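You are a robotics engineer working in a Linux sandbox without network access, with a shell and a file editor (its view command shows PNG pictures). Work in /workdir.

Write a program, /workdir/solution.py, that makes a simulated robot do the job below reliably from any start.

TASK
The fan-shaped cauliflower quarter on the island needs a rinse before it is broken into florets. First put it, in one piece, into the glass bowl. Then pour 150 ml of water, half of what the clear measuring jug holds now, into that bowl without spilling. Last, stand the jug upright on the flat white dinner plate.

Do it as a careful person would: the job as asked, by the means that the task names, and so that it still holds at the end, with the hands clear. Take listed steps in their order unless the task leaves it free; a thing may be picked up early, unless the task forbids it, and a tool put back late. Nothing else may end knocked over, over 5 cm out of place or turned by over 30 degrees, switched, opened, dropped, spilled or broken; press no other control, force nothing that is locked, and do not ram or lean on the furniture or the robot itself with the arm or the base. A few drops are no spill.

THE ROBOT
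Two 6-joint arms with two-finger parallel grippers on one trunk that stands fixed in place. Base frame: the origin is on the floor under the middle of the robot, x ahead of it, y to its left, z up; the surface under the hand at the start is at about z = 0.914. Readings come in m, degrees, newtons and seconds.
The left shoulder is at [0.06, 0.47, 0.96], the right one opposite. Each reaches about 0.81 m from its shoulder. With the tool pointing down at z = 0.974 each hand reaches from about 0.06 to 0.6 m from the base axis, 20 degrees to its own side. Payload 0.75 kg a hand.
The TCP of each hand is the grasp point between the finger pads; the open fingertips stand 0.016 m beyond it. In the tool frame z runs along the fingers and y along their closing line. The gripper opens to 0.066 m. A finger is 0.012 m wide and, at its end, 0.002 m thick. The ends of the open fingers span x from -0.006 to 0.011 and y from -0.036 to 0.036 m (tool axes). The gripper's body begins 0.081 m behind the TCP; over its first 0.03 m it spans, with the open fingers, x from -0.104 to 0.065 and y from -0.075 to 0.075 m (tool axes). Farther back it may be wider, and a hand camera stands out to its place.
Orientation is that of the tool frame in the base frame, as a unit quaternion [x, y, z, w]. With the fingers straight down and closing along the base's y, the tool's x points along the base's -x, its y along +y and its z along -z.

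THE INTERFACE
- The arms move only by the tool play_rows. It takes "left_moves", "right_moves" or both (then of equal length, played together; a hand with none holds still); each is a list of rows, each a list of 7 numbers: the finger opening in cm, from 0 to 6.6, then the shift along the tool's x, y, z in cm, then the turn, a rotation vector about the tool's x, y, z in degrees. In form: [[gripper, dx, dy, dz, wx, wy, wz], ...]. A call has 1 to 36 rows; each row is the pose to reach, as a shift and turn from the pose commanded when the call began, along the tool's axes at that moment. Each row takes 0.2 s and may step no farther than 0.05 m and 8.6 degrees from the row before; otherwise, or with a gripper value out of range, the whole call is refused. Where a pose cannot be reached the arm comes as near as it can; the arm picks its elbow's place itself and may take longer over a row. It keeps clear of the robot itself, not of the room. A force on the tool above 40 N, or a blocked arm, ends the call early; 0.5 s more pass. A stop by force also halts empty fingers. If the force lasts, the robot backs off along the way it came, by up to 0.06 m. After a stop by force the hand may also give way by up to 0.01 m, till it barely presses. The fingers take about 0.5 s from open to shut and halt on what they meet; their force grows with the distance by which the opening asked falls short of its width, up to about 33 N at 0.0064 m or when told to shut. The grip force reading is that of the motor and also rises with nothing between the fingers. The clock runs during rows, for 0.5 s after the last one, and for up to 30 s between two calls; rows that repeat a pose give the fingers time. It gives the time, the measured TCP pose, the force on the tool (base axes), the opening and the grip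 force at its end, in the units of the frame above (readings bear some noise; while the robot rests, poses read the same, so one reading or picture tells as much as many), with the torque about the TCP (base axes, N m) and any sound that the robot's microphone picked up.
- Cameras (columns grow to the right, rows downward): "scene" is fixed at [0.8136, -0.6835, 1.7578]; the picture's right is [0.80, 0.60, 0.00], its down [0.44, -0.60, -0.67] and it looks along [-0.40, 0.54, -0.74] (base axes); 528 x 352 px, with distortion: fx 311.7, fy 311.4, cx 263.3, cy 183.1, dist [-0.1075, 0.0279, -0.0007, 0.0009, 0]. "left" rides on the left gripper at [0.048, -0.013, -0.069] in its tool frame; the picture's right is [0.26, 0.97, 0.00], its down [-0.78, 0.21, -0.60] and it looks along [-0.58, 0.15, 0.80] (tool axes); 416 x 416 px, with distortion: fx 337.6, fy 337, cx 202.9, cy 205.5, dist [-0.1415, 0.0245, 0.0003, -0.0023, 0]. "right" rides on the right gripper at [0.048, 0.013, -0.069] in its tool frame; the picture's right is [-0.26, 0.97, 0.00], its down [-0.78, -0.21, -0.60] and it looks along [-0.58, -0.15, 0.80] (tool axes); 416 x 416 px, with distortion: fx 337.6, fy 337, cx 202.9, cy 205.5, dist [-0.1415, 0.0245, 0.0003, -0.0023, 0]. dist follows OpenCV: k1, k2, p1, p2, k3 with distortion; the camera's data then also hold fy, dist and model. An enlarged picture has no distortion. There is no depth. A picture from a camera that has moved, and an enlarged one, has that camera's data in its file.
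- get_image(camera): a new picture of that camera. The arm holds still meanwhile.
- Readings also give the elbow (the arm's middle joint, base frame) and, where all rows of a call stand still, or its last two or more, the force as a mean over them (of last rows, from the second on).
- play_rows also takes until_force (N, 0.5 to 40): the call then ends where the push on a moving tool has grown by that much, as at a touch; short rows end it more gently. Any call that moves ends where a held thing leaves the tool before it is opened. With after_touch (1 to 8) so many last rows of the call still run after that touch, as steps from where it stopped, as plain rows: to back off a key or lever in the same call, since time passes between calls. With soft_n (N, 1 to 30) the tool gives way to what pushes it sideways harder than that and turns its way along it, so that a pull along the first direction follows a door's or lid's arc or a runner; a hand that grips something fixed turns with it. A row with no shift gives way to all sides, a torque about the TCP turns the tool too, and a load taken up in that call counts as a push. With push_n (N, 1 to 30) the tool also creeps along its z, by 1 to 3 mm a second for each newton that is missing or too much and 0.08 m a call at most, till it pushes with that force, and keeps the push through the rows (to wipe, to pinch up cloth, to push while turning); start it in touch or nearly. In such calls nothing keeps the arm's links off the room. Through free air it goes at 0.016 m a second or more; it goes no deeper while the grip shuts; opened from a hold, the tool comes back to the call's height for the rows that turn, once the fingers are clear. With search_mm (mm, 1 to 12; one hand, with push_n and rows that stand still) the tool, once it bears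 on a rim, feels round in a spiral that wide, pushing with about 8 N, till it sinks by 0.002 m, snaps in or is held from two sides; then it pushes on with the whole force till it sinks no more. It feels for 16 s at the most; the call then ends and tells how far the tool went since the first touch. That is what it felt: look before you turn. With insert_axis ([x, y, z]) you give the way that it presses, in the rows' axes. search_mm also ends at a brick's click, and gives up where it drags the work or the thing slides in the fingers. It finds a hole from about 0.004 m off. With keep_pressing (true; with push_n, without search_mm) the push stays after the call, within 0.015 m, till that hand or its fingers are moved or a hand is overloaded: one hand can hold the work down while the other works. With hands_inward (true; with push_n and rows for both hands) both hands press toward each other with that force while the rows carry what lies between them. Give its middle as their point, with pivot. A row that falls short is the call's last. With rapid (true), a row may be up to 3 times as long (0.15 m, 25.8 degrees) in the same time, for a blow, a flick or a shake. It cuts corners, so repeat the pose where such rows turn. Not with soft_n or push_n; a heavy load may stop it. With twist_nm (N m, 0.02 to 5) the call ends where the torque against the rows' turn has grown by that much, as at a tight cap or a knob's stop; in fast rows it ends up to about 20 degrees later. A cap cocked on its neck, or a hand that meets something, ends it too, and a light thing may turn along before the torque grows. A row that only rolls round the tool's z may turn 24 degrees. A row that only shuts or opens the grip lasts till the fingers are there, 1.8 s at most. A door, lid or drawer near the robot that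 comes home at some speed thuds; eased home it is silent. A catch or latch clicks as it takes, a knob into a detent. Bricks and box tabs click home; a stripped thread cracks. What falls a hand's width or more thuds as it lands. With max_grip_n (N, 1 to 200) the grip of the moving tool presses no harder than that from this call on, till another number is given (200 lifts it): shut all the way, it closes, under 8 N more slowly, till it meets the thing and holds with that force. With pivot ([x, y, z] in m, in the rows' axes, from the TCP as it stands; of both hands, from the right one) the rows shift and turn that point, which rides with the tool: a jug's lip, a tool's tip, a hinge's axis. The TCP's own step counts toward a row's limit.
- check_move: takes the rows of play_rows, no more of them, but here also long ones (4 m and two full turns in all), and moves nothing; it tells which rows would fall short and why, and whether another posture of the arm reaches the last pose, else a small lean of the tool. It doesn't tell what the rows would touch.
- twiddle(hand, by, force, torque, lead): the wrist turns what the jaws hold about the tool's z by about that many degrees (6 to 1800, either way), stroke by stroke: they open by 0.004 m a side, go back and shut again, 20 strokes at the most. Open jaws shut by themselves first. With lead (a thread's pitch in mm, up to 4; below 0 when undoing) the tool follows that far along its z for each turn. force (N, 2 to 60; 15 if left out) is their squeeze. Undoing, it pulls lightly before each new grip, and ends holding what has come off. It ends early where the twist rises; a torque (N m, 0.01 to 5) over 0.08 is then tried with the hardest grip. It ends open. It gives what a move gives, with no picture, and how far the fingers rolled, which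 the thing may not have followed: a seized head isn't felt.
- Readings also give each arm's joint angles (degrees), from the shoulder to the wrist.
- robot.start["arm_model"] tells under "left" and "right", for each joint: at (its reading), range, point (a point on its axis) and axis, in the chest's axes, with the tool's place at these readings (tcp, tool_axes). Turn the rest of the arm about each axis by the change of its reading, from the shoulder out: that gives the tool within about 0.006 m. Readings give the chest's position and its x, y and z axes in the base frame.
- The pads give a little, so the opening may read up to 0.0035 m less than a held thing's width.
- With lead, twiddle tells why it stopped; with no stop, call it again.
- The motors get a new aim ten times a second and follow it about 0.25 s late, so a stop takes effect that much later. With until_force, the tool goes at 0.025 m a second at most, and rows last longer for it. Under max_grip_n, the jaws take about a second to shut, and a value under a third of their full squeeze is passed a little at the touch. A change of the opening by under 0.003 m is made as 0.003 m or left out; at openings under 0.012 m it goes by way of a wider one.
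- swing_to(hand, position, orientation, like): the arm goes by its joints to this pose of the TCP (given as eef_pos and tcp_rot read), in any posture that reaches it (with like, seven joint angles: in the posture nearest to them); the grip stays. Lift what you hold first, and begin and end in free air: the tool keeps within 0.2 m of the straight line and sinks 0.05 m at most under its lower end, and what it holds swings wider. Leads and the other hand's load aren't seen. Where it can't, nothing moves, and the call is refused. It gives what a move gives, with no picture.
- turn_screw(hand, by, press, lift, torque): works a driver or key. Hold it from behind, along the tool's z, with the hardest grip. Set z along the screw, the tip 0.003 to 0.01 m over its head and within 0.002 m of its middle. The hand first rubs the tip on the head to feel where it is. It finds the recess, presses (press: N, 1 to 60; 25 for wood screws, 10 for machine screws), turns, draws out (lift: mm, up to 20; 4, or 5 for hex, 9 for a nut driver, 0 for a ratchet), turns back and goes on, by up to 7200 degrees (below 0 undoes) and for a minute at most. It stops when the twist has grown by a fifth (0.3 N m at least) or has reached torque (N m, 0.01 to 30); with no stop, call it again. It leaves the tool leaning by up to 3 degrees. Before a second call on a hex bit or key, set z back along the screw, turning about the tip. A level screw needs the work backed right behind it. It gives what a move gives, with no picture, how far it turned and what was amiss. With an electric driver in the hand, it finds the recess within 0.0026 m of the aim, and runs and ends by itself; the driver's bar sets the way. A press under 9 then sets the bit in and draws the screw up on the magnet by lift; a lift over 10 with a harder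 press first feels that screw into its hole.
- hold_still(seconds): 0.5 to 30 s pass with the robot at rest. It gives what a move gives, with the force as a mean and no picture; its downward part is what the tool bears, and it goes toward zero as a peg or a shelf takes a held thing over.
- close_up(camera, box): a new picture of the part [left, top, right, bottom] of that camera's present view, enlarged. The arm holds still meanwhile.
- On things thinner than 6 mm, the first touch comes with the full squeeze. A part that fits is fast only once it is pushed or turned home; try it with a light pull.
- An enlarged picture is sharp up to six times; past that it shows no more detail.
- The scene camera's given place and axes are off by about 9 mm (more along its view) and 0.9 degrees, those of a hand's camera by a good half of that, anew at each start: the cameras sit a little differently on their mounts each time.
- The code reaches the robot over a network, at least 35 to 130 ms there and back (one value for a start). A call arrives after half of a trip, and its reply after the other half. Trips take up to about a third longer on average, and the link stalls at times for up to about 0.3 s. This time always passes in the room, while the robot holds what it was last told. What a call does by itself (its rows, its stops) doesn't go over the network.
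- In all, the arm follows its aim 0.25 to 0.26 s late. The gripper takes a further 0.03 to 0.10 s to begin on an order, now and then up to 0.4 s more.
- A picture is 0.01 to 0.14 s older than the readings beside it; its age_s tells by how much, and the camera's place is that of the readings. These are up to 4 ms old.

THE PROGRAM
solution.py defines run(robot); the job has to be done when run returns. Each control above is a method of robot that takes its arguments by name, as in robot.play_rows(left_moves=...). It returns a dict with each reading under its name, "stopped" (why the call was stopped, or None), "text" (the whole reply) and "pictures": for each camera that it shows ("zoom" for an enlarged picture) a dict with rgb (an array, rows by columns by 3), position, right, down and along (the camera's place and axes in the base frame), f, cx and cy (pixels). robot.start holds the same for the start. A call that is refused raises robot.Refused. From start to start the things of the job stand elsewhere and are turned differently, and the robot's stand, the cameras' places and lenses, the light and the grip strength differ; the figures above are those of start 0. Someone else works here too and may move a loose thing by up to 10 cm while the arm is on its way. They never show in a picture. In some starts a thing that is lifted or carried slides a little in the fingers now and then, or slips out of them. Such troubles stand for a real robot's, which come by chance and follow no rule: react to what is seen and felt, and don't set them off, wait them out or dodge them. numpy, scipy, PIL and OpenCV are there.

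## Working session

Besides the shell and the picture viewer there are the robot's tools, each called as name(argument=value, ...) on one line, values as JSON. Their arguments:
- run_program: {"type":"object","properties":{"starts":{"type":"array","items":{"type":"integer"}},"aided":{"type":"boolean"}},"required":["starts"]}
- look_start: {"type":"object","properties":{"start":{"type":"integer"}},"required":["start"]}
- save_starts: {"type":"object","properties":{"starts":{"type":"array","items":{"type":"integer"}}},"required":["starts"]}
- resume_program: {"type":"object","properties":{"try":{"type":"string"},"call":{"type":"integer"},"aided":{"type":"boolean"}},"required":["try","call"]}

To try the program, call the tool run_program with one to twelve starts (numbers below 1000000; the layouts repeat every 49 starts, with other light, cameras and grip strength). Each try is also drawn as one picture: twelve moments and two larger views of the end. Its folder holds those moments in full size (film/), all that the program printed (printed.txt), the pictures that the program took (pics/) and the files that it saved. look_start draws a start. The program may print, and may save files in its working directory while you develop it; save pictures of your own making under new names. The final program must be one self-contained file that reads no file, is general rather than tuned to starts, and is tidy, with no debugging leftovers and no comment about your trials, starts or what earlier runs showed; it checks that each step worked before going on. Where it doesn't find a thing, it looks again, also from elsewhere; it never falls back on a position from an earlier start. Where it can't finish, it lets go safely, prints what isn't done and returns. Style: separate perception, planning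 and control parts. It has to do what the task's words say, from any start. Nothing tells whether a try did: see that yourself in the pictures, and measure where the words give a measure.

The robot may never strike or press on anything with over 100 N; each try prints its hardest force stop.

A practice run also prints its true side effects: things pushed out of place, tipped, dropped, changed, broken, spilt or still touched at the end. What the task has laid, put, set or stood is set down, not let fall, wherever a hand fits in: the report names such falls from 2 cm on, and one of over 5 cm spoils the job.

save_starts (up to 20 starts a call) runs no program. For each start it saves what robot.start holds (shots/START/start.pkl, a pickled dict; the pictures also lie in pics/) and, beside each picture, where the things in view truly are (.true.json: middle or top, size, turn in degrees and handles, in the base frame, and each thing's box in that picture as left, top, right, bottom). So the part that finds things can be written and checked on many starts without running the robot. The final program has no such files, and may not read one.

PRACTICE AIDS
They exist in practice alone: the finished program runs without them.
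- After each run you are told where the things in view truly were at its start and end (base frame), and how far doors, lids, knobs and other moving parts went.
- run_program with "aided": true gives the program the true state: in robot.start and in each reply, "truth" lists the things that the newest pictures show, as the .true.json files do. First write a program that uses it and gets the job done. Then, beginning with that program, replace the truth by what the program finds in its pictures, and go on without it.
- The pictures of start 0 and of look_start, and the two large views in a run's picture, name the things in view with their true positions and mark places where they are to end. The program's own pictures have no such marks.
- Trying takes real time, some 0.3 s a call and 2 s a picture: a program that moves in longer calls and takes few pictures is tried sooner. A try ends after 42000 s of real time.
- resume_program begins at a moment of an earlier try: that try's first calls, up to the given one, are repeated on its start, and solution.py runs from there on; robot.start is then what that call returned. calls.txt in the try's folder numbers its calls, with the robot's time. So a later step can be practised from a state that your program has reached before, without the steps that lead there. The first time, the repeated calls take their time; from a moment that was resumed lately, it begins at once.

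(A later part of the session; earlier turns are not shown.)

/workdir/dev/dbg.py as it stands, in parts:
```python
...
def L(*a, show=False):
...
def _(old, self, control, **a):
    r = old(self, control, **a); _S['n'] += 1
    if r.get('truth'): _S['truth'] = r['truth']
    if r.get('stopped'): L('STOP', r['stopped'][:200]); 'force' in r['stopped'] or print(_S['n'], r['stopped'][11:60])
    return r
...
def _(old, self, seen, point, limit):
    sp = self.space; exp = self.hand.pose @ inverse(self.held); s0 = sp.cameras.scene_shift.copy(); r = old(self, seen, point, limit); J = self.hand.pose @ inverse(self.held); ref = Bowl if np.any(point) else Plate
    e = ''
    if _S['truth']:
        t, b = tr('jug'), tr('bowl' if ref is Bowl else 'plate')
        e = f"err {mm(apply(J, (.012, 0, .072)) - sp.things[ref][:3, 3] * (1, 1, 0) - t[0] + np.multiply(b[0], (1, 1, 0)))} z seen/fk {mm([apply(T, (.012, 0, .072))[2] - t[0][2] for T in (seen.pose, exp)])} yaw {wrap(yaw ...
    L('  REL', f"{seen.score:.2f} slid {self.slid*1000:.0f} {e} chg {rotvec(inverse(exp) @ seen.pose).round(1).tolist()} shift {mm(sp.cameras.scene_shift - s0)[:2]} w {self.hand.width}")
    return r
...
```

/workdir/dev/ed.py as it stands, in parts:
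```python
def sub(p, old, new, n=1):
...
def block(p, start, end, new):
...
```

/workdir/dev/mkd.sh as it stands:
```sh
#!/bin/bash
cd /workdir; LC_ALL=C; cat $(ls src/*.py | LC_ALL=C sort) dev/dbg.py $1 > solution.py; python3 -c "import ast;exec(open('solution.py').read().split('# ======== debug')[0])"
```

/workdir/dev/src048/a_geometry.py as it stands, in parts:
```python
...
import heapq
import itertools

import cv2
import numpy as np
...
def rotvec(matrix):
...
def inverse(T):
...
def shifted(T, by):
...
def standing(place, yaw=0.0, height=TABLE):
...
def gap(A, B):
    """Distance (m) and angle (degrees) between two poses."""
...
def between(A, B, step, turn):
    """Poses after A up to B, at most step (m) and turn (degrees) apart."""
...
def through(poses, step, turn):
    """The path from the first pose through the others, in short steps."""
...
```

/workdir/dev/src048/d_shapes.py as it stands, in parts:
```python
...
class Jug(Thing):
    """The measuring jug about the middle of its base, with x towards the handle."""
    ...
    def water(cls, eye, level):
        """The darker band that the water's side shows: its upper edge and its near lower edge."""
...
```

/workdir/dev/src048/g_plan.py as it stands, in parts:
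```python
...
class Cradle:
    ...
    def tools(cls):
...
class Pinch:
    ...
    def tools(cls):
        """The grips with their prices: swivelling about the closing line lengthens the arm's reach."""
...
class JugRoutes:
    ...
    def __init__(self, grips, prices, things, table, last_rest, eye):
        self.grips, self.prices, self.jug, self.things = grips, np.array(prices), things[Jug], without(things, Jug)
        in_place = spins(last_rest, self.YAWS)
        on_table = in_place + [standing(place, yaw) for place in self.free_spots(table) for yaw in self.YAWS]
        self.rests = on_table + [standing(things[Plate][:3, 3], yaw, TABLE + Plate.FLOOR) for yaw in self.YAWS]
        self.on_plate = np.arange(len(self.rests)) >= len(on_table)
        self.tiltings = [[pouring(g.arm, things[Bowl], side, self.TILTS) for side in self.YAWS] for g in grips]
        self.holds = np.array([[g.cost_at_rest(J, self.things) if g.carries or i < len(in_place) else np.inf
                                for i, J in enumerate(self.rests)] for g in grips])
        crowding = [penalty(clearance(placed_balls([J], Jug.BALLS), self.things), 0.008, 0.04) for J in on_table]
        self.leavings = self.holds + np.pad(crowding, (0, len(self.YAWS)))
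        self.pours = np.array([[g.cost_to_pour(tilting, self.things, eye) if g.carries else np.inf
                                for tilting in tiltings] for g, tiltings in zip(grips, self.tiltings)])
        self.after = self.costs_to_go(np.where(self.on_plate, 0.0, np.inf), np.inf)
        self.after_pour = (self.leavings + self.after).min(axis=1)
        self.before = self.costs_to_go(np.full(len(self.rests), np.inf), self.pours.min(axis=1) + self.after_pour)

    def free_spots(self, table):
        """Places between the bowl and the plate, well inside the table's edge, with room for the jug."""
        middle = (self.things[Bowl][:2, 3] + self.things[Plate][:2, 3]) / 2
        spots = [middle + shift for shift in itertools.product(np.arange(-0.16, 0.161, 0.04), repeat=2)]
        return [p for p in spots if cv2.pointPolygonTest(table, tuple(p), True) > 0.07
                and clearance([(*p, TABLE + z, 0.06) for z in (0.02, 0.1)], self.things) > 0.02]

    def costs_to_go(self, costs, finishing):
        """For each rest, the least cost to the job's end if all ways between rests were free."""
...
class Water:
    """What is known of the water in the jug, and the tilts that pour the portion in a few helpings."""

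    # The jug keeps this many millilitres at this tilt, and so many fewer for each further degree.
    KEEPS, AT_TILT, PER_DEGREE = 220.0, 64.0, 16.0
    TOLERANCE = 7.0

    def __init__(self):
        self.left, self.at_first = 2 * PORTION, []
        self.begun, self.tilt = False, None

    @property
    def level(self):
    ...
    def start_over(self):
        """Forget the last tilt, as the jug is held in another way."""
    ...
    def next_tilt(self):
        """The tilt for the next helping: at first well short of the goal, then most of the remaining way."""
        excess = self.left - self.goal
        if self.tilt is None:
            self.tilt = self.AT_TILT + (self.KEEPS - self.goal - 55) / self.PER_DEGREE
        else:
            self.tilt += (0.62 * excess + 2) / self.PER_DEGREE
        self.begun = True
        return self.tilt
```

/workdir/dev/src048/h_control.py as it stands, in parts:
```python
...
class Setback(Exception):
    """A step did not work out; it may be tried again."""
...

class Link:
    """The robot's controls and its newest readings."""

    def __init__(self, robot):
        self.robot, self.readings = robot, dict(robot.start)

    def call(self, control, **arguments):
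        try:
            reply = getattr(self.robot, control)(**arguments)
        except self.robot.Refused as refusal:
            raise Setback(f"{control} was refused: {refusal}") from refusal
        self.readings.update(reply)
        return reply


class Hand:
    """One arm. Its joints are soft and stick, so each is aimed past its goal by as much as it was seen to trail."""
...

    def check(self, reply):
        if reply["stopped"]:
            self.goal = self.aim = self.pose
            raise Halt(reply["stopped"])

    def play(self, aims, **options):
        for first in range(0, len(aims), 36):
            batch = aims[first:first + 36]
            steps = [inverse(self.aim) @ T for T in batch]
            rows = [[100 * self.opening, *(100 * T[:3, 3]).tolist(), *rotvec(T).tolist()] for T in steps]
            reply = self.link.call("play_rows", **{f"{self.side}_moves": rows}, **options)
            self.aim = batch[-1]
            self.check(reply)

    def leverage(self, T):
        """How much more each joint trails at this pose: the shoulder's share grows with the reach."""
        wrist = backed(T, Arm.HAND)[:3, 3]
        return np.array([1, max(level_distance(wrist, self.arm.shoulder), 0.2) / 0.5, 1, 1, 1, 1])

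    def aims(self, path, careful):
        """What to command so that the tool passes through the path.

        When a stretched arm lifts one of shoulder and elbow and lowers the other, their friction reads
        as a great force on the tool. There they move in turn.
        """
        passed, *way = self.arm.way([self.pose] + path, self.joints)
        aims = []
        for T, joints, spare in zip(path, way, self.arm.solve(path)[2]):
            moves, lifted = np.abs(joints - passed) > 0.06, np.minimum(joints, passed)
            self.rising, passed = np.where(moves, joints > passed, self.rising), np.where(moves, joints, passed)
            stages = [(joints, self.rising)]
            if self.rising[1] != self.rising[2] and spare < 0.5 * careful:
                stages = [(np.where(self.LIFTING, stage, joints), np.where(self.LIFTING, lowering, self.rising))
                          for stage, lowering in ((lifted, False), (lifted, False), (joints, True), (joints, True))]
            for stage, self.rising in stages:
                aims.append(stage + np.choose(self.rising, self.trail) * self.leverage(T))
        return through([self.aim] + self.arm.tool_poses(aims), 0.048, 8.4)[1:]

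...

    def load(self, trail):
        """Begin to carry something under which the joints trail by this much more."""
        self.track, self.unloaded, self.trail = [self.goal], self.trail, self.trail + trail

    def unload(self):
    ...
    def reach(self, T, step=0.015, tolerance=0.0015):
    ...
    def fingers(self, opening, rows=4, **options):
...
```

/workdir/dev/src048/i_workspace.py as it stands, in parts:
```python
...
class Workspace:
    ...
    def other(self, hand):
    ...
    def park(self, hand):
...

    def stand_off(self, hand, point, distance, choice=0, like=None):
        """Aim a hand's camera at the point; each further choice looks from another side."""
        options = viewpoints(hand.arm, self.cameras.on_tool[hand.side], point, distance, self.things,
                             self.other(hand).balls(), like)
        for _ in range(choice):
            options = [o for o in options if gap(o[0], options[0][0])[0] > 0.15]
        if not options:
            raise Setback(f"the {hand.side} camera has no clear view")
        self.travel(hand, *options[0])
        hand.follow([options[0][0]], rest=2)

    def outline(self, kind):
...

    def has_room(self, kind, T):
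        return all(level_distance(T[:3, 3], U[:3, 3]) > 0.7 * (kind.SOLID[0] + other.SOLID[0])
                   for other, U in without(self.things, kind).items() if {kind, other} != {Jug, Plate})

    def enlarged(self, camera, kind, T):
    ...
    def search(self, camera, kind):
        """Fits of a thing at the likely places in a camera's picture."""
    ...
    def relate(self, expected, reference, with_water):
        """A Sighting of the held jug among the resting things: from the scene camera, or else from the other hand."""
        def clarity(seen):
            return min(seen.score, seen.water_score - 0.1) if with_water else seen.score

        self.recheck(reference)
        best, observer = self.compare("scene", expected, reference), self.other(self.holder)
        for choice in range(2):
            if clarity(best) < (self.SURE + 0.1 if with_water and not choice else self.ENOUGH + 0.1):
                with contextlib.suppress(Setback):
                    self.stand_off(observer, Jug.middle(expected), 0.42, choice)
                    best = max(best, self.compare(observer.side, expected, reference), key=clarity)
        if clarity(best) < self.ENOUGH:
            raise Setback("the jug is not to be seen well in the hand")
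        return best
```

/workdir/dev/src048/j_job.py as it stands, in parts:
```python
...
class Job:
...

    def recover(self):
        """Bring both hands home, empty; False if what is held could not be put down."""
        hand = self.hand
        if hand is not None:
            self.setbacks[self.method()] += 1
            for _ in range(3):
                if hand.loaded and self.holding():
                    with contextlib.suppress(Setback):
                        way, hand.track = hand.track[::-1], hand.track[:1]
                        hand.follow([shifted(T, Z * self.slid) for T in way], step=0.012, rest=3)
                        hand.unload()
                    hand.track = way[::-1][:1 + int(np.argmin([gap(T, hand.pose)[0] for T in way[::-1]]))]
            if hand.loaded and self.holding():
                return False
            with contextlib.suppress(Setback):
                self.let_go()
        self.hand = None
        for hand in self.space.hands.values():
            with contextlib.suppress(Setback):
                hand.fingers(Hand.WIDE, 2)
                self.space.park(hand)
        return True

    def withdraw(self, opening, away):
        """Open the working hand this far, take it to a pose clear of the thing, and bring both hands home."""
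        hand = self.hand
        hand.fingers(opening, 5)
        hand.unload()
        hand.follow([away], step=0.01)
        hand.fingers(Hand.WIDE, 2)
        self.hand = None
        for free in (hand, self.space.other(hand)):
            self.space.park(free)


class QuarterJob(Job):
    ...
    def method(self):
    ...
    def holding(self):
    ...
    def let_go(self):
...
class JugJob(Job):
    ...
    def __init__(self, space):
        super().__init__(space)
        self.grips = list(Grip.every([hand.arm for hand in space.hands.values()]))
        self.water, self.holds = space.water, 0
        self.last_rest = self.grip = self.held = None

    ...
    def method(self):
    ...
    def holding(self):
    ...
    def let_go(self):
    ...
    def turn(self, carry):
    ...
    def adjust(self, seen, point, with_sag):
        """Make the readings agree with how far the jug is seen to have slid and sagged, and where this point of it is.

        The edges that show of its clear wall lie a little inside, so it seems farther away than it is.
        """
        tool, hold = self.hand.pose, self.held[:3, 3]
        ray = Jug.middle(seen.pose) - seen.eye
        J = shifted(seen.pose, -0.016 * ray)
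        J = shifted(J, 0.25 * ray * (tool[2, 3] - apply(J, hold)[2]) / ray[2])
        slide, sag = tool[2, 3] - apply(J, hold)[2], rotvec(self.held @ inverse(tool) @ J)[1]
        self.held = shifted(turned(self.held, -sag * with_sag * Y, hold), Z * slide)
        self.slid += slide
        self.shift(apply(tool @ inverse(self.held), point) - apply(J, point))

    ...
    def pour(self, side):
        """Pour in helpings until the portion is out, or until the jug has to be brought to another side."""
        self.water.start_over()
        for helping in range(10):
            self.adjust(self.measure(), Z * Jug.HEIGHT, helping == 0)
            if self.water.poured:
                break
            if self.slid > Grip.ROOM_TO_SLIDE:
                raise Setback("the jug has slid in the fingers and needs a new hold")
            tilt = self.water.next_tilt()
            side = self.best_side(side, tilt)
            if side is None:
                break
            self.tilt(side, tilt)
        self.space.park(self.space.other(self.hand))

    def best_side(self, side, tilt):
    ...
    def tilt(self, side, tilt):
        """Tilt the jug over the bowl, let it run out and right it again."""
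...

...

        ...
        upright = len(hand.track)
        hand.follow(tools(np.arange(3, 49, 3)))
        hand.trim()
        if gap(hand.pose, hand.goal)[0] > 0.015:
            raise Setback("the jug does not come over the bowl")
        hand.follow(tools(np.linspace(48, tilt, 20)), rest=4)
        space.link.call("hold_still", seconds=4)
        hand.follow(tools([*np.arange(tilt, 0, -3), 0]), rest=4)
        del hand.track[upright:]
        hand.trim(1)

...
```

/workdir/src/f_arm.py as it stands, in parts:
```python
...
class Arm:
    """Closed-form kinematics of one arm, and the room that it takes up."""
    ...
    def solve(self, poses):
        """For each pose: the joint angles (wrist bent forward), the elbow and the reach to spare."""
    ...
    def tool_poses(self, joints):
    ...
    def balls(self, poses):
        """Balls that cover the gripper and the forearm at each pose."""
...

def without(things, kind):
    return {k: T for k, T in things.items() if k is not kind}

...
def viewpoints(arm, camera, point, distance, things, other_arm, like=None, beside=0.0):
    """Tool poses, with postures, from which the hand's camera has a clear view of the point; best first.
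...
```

```bash
cd /workdir; cat > /tmp/e.py <<'E'
exec(open('dev/ed.py').read())
sub('src/a_geometry.py','import itertools\n','import itertools\nimport re\n')
# --- rows that fall short, and pacing by joint travel
sub('src/h_control.py','''class Link:''','''class Stall(Halt):
    """The arm could not follow a row as it was asked."""


class Link:''')
block('src/h_control.py','    def check(self, reply):','    def leverage(','''    def check(self, reply):
        if reply["stopped"]:
            self.goal = self.aim = self.pose
            stretched = self.arm.solve([self.pose])[2][0] < Arm.EASY_SPARE
            raise (Stall if stretched and "force" in reply["stopped"] else Halt)(reply["stopped"])

    def play(self, aims, **options):
        for first in range(0, len(aims), 36):
            batch = aims[first:first + 36]
            steps = [inverse(self.aim) @ T for T in batch]
            rows = [[100 * self.opening, *(100 * T[:3, 3]).tolist(), *rotvec(T).tolist()] for T in steps]
            reply = self.link.call("play_rows", **{f"{self.side}_moves": rows}, **options)
            self.aim = batch[-1]
            self.check(reply)
            if short := re.search(r"out of reach.*?row (\\d+).*", reply["text"]):
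                self.goal, self.aim = self.pose, batch[int(short[1]) - 1]
                raise Stall(f"the {self.side} hand is {short[0]}")

''')
block('src/h_control.py','    def aims(self, path, careful):','    def load(self','''    def aims(self, path, careful, turn):
        """What to command so that the tool passes through the path, with no joint turning more than this in a row.

        When a stretched arm lifts one of shoulder and elbow and lowers the other, their friction reads
        as a great force on the tool. There they move in turn.
        """
        passed, *way = self.arm.way([self.pose] + path, self.joints)
        last, aims = passed, []
        for T, joints, spare in zip(path, way, self.arm.solve(path)[2]):
            moves, lifted = np.abs(joints - passed) > 0.06, np.minimum(joints, passed)
            self.rising, passed = np.where(moves, joints > passed, self.rising), np.where(moves, joints, passed)
            stages = [(joints, self.rising)]
            if self.rising[1] != self.rising[2] and spare < 0.5 * careful:
                stages = [(np.where(self.LIFTING, stage, joints), np.where(self.LIFTING, lowering, self.rising))
                          for stage, lowering in ((lifted, False), (lifted, False), (joints, True), (joints, True))]
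            for stage, self.rising in stages:
                rows = np.linspace(last, stage, 2 + int(np.abs(stage - last).max() / turn))[1:]
                aims.extend(rows + np.choose(self.rising, self.trail) * self.leverage(T))
                last = stage
        return through([self.aim] + self.arm.tool_poses(aims), 0.048, 8.4)[1:]

    def paced(self, path, careful):
        """The path in shorter steps where the arm is stretched."""
        steps = np.interp(self.arm.solve(path)[2] / careful, (0.55, 0.8, 1), (0.003, 0.007, 0.03))
        return [T for A, B, step in zip([self.goal] + path, path, steps) for T in between(A, B, step, 8.0)]

    def follow(self, poses, step=0.03, turn=6.0, rest=1):
        """Move through the poses, by step metres and turn degrees a row, and stay for rest rows.

        Where the arm stalls, it goes on with more care.
        """
        path = through([self.goal] + poses, step, turn)[1:]
        if self.loaded and self.arm.play(self.arm.way([self.pose] + path, self.joints)[1:]) < 0:
            raise Setback(f"the {self.side} wrist cannot turn that far")
        for stalls in range(4):
            careful = Arm.EASY_SPARE * (2.0 if stalls else 1.0 if self.loaded else 0.5)
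            path = self.paced(path, careful)
            aims, self.goal = self.aims(path, careful, 4.0 if stalls else 9.0), poses[-1]
            try:
                self.play(aims + aims[-1:] * rest)
                return self.track.extend(path)
            except Halt as halt:
                passed = int(np.argmin([np.dot(gap(T, self.pose), (1, 0.002)) for T in path]))
                self.track.extend(path[:passed])
                path = path[passed:]
                if stalls == 3 or not isinstance(halt, Stall):
                    raise

''')
# --- observer
sub('src/i_workspace.py','''choice=0, like=None):
        """Aim a hand's camera at the point; each further choice looks from another side."""
        options = viewpoints(hand.arm, self.cameras.on_tool[hand.side], point, distance, self.things,
                             self.other(hand).balls(), like)''','''choice=0, like=None, beside=0.0):
        """Aim a hand's camera at the point, or this far beside it; each further choice looks from another side."""
        options = viewpoints(hand.arm, self.cameras.on_tool[hand.side], point, distance, self.things,
                             self.other(hand).balls(), like, beside)''')
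sub('src/i_workspace.py','''                    self.stand_off(observer, Jug.middle(expected), 0.42, choice)
''','''                    self.stand_off(observer, middle, 0.42, choice, beside=0.3 * (self.things[reference][:3, 3] - middle))
''')
sub('src/i_workspace.py','''self.other(self.holder)
        for choice''','''self.other(self.holder)
        middle = Jug.middle(expected)
        for choice''')
sub('src/i_workspace.py','''    def has_room(self, kind, T):
''','''    def has_room(self, kind, T):
        if self.table is not None and within(self.table, T) < -0.03:
            return False
''')
sub('src/f_arm.py','''def without(things''','''def within(outline, T):
    """How far the pose lies inside the table's outline."""
    return cv2.pointPolygonTest(outline, tuple(T[:2, 3]), True)


def without(things''')
sub('src/g_plan.py','cv2.pointPolygonTest(table, tuple(p), True) > 0.07','within(table, standing(p)) > 0.07')
sub('src/g_plan.py','''        self.after = self.costs_to_go(''','''        self.pours += [[np.interp(within(table, tilting[0]), (0, 0.05), (0.4, 0)) for tilting in tiltings]
                       for tiltings in self.tiltings]
        self.after = self.costs_to_go(''')
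sub('src/g_plan.py','0.62 * excess + 2','0.7 * excess + 2')
sub('src/g_plan.py','KEEPS, AT_TILT, PER_DEGREE = 220.0, 64.0, 16.0','KEEPS, AT_TILT, PER_DEGREE = 225.0, 64.0, 16.0')
# --- slides versus misreadings
sub('src/j_job.py','''        self.slid += slide
''','''        self.misread += min(self.slid + slide, 0)
        self.slid = max(self.slid + slide, 0)
''')
sub('src/j_job.py','''        The edges that show of its clear wall lie a little inside, so it seems farther away than it is.
''','''        The edges that show of its clear wall lie a little inside, so it seems farther away than it is.
        It cannot slide upwards: where it seems to, the hand's height is misread in this posture.
''')
sub('src/j_job.py','''        self.water.start_over()
        for helping''','''        self.water.start_over()
        self.misread = 0.0
        for helping''')
sub('src/j_job.py','''            self.tilt(side, tilt)
        self.space.park''','''            self.tilt(side, tilt)
        self.held = shifted(self.held, -Z * self.misread)
        self.space.park''')
sub('src/j_job.py','self.water, self.holds = space.water, 0','self.water, self.holds, self.misread = space.water, 0, 0.0')
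sub('src/j_job.py','''        hand.follow(tools(np.arange(3, 49, 3)))
''','''        hand.follow(tools(np.arange(4, 49, 4)))
''')
sub('src/j_job.py','''        hand.follow(tools(np.linspace(48, tilt, 20)), rest=4)
        space.link.call("hold_still", seconds=4)
        hand.follow(tools([*np.arange(tilt, 0, -3), 0]), rest=4)
''','''        hand.follow(tools([*np.linspace(50, tilt - 8, 5), *np.arange(tilt - 7, tilt + 0.5)]))
        space.link.call("hold_still", seconds=4)
        hand.follow(tools([*np.arange(tilt - 2, 0, -4), 0]), rest=2)
''')
block('src/j_job.py','    def recover(self):','    def withdraw(self','''    def take_back(self):
        """Retrace the way to where the held thing was taken up; False if the hand does not get there."""
        hand = self.hand
        way = [shifted(T, Z * self.slid) for T in hand.track[::-1]]
        for _ in range(3):
            with contextlib.suppress(Setback):
                hand.follow(way, step=0.012, rest=3)
            if gap(hand.pose, way[-1])[0] < 0.02 or not self.holding():
                return True
            way = way[int(np.argmin([gap(T, hand.pose)[0] for T in way])):]
        return False

    def recover(self):
        """Bring both hands home, empty; False if what is held could not be put down."""
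        if self.hand is not None:
            self.setbacks[self.method()] += 1
            if self.hand.loaded and self.holding() and not self.take_back():
                return False
            self.hand.unload()
            with contextlib.suppress(Setback):
                self.let_go()
        self.hand = None
        for hand in self.space.hands.values():
            with contextlib.suppress(Setback):
                hand.fingers(Hand.WIDE, 2)
                self.space.park(hand)
        return True

''')
sub('dev/dbg.py',"    if r.get('stopped'):","    if 'out of reach' in r.get('text',''): L('SHORT', re.search('out of reach.*', r['text'])[0][45:], show=True)\n    if r.get('stopped'):")
sub('dev/dbg.py','slid {self.slid*1000:.0f}','slid {(self.slid+self.misread*(ref is Bowl))*1000:.0f}')
sub('dev/dbg.py','ref = Bowl if np.any(point) else Plate','ref = Bowl if np.any(point) else Plate')
E
python3 /tmp/e.py; sed -n '/^def standing/,/^def yaw_of/p' src/a_geometry.py; python3 dev/t_routes.py 0 | grep -o "[lr]P[-0-9]*^*([0-9]*)\|NONE" | tr '\n' ' '
```

```text
def standing(place, yaw=0.0, height=TABLE):
    return pose(rotation(Z * yaw), (place[0], place[1], height))


def yaw_of(T):
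lP-135(66) lP-135(162) lP-135(71) lP-135(90) rP-45(81) rP165(61) lP-135(127) lP-135(108) lP-135(112) lP-135(103) lP-135(71) rP165(62) lP-135(59) lP-135(115) lP-135(61) lP-135(161) rP-45(44) lP-120(127) lP-135(98) lP-135(117) rP165^(72) lP-135(72) lP-135(161) rP-60(61) lP-120(90) lP75^(99) lP105^(72) lP-135(102) lP-150(59) rP165(52) lP-120(127) lP-135(97) lP-135(100) lP-120(91) lP-135(78) lP-135(86) lP-120(63) lP-135(112) lP-120(126) lP-135(117) lP-150(144) lP-135(112) lP-120(70) lP-135(105) lP-135(128) lP-135(77) lP-135(74) lP-135(102) lP-120(80) 
```

```bash
cd /workdir; ls; cat dev/mkd.sh; wc -l src/*.py
```

```text
dev
pics
runs
shots
solution.py
src
start0
view
#!/bin/bash
cd /workdir; LC_ALL=C; cat $(ls src/*.py | LC_ALL=C sort) dev/dbg.py $1 > solution.py; python3 -c "import ast;exec(open('solution.py').read().split('# ======== debug')[0])"
   133 src/a_geometry.py
   246 src/c_edges.py
   221 src/d_shapes.py
   136 src/e_find.py
    49 src/ee_cameras.py
   192 src/f_arm.py
   343 src/g_plan.py
   193 src/h_control.py
   188 src/i_workspace.py
   485 src/j_job.py
  2186 total
```

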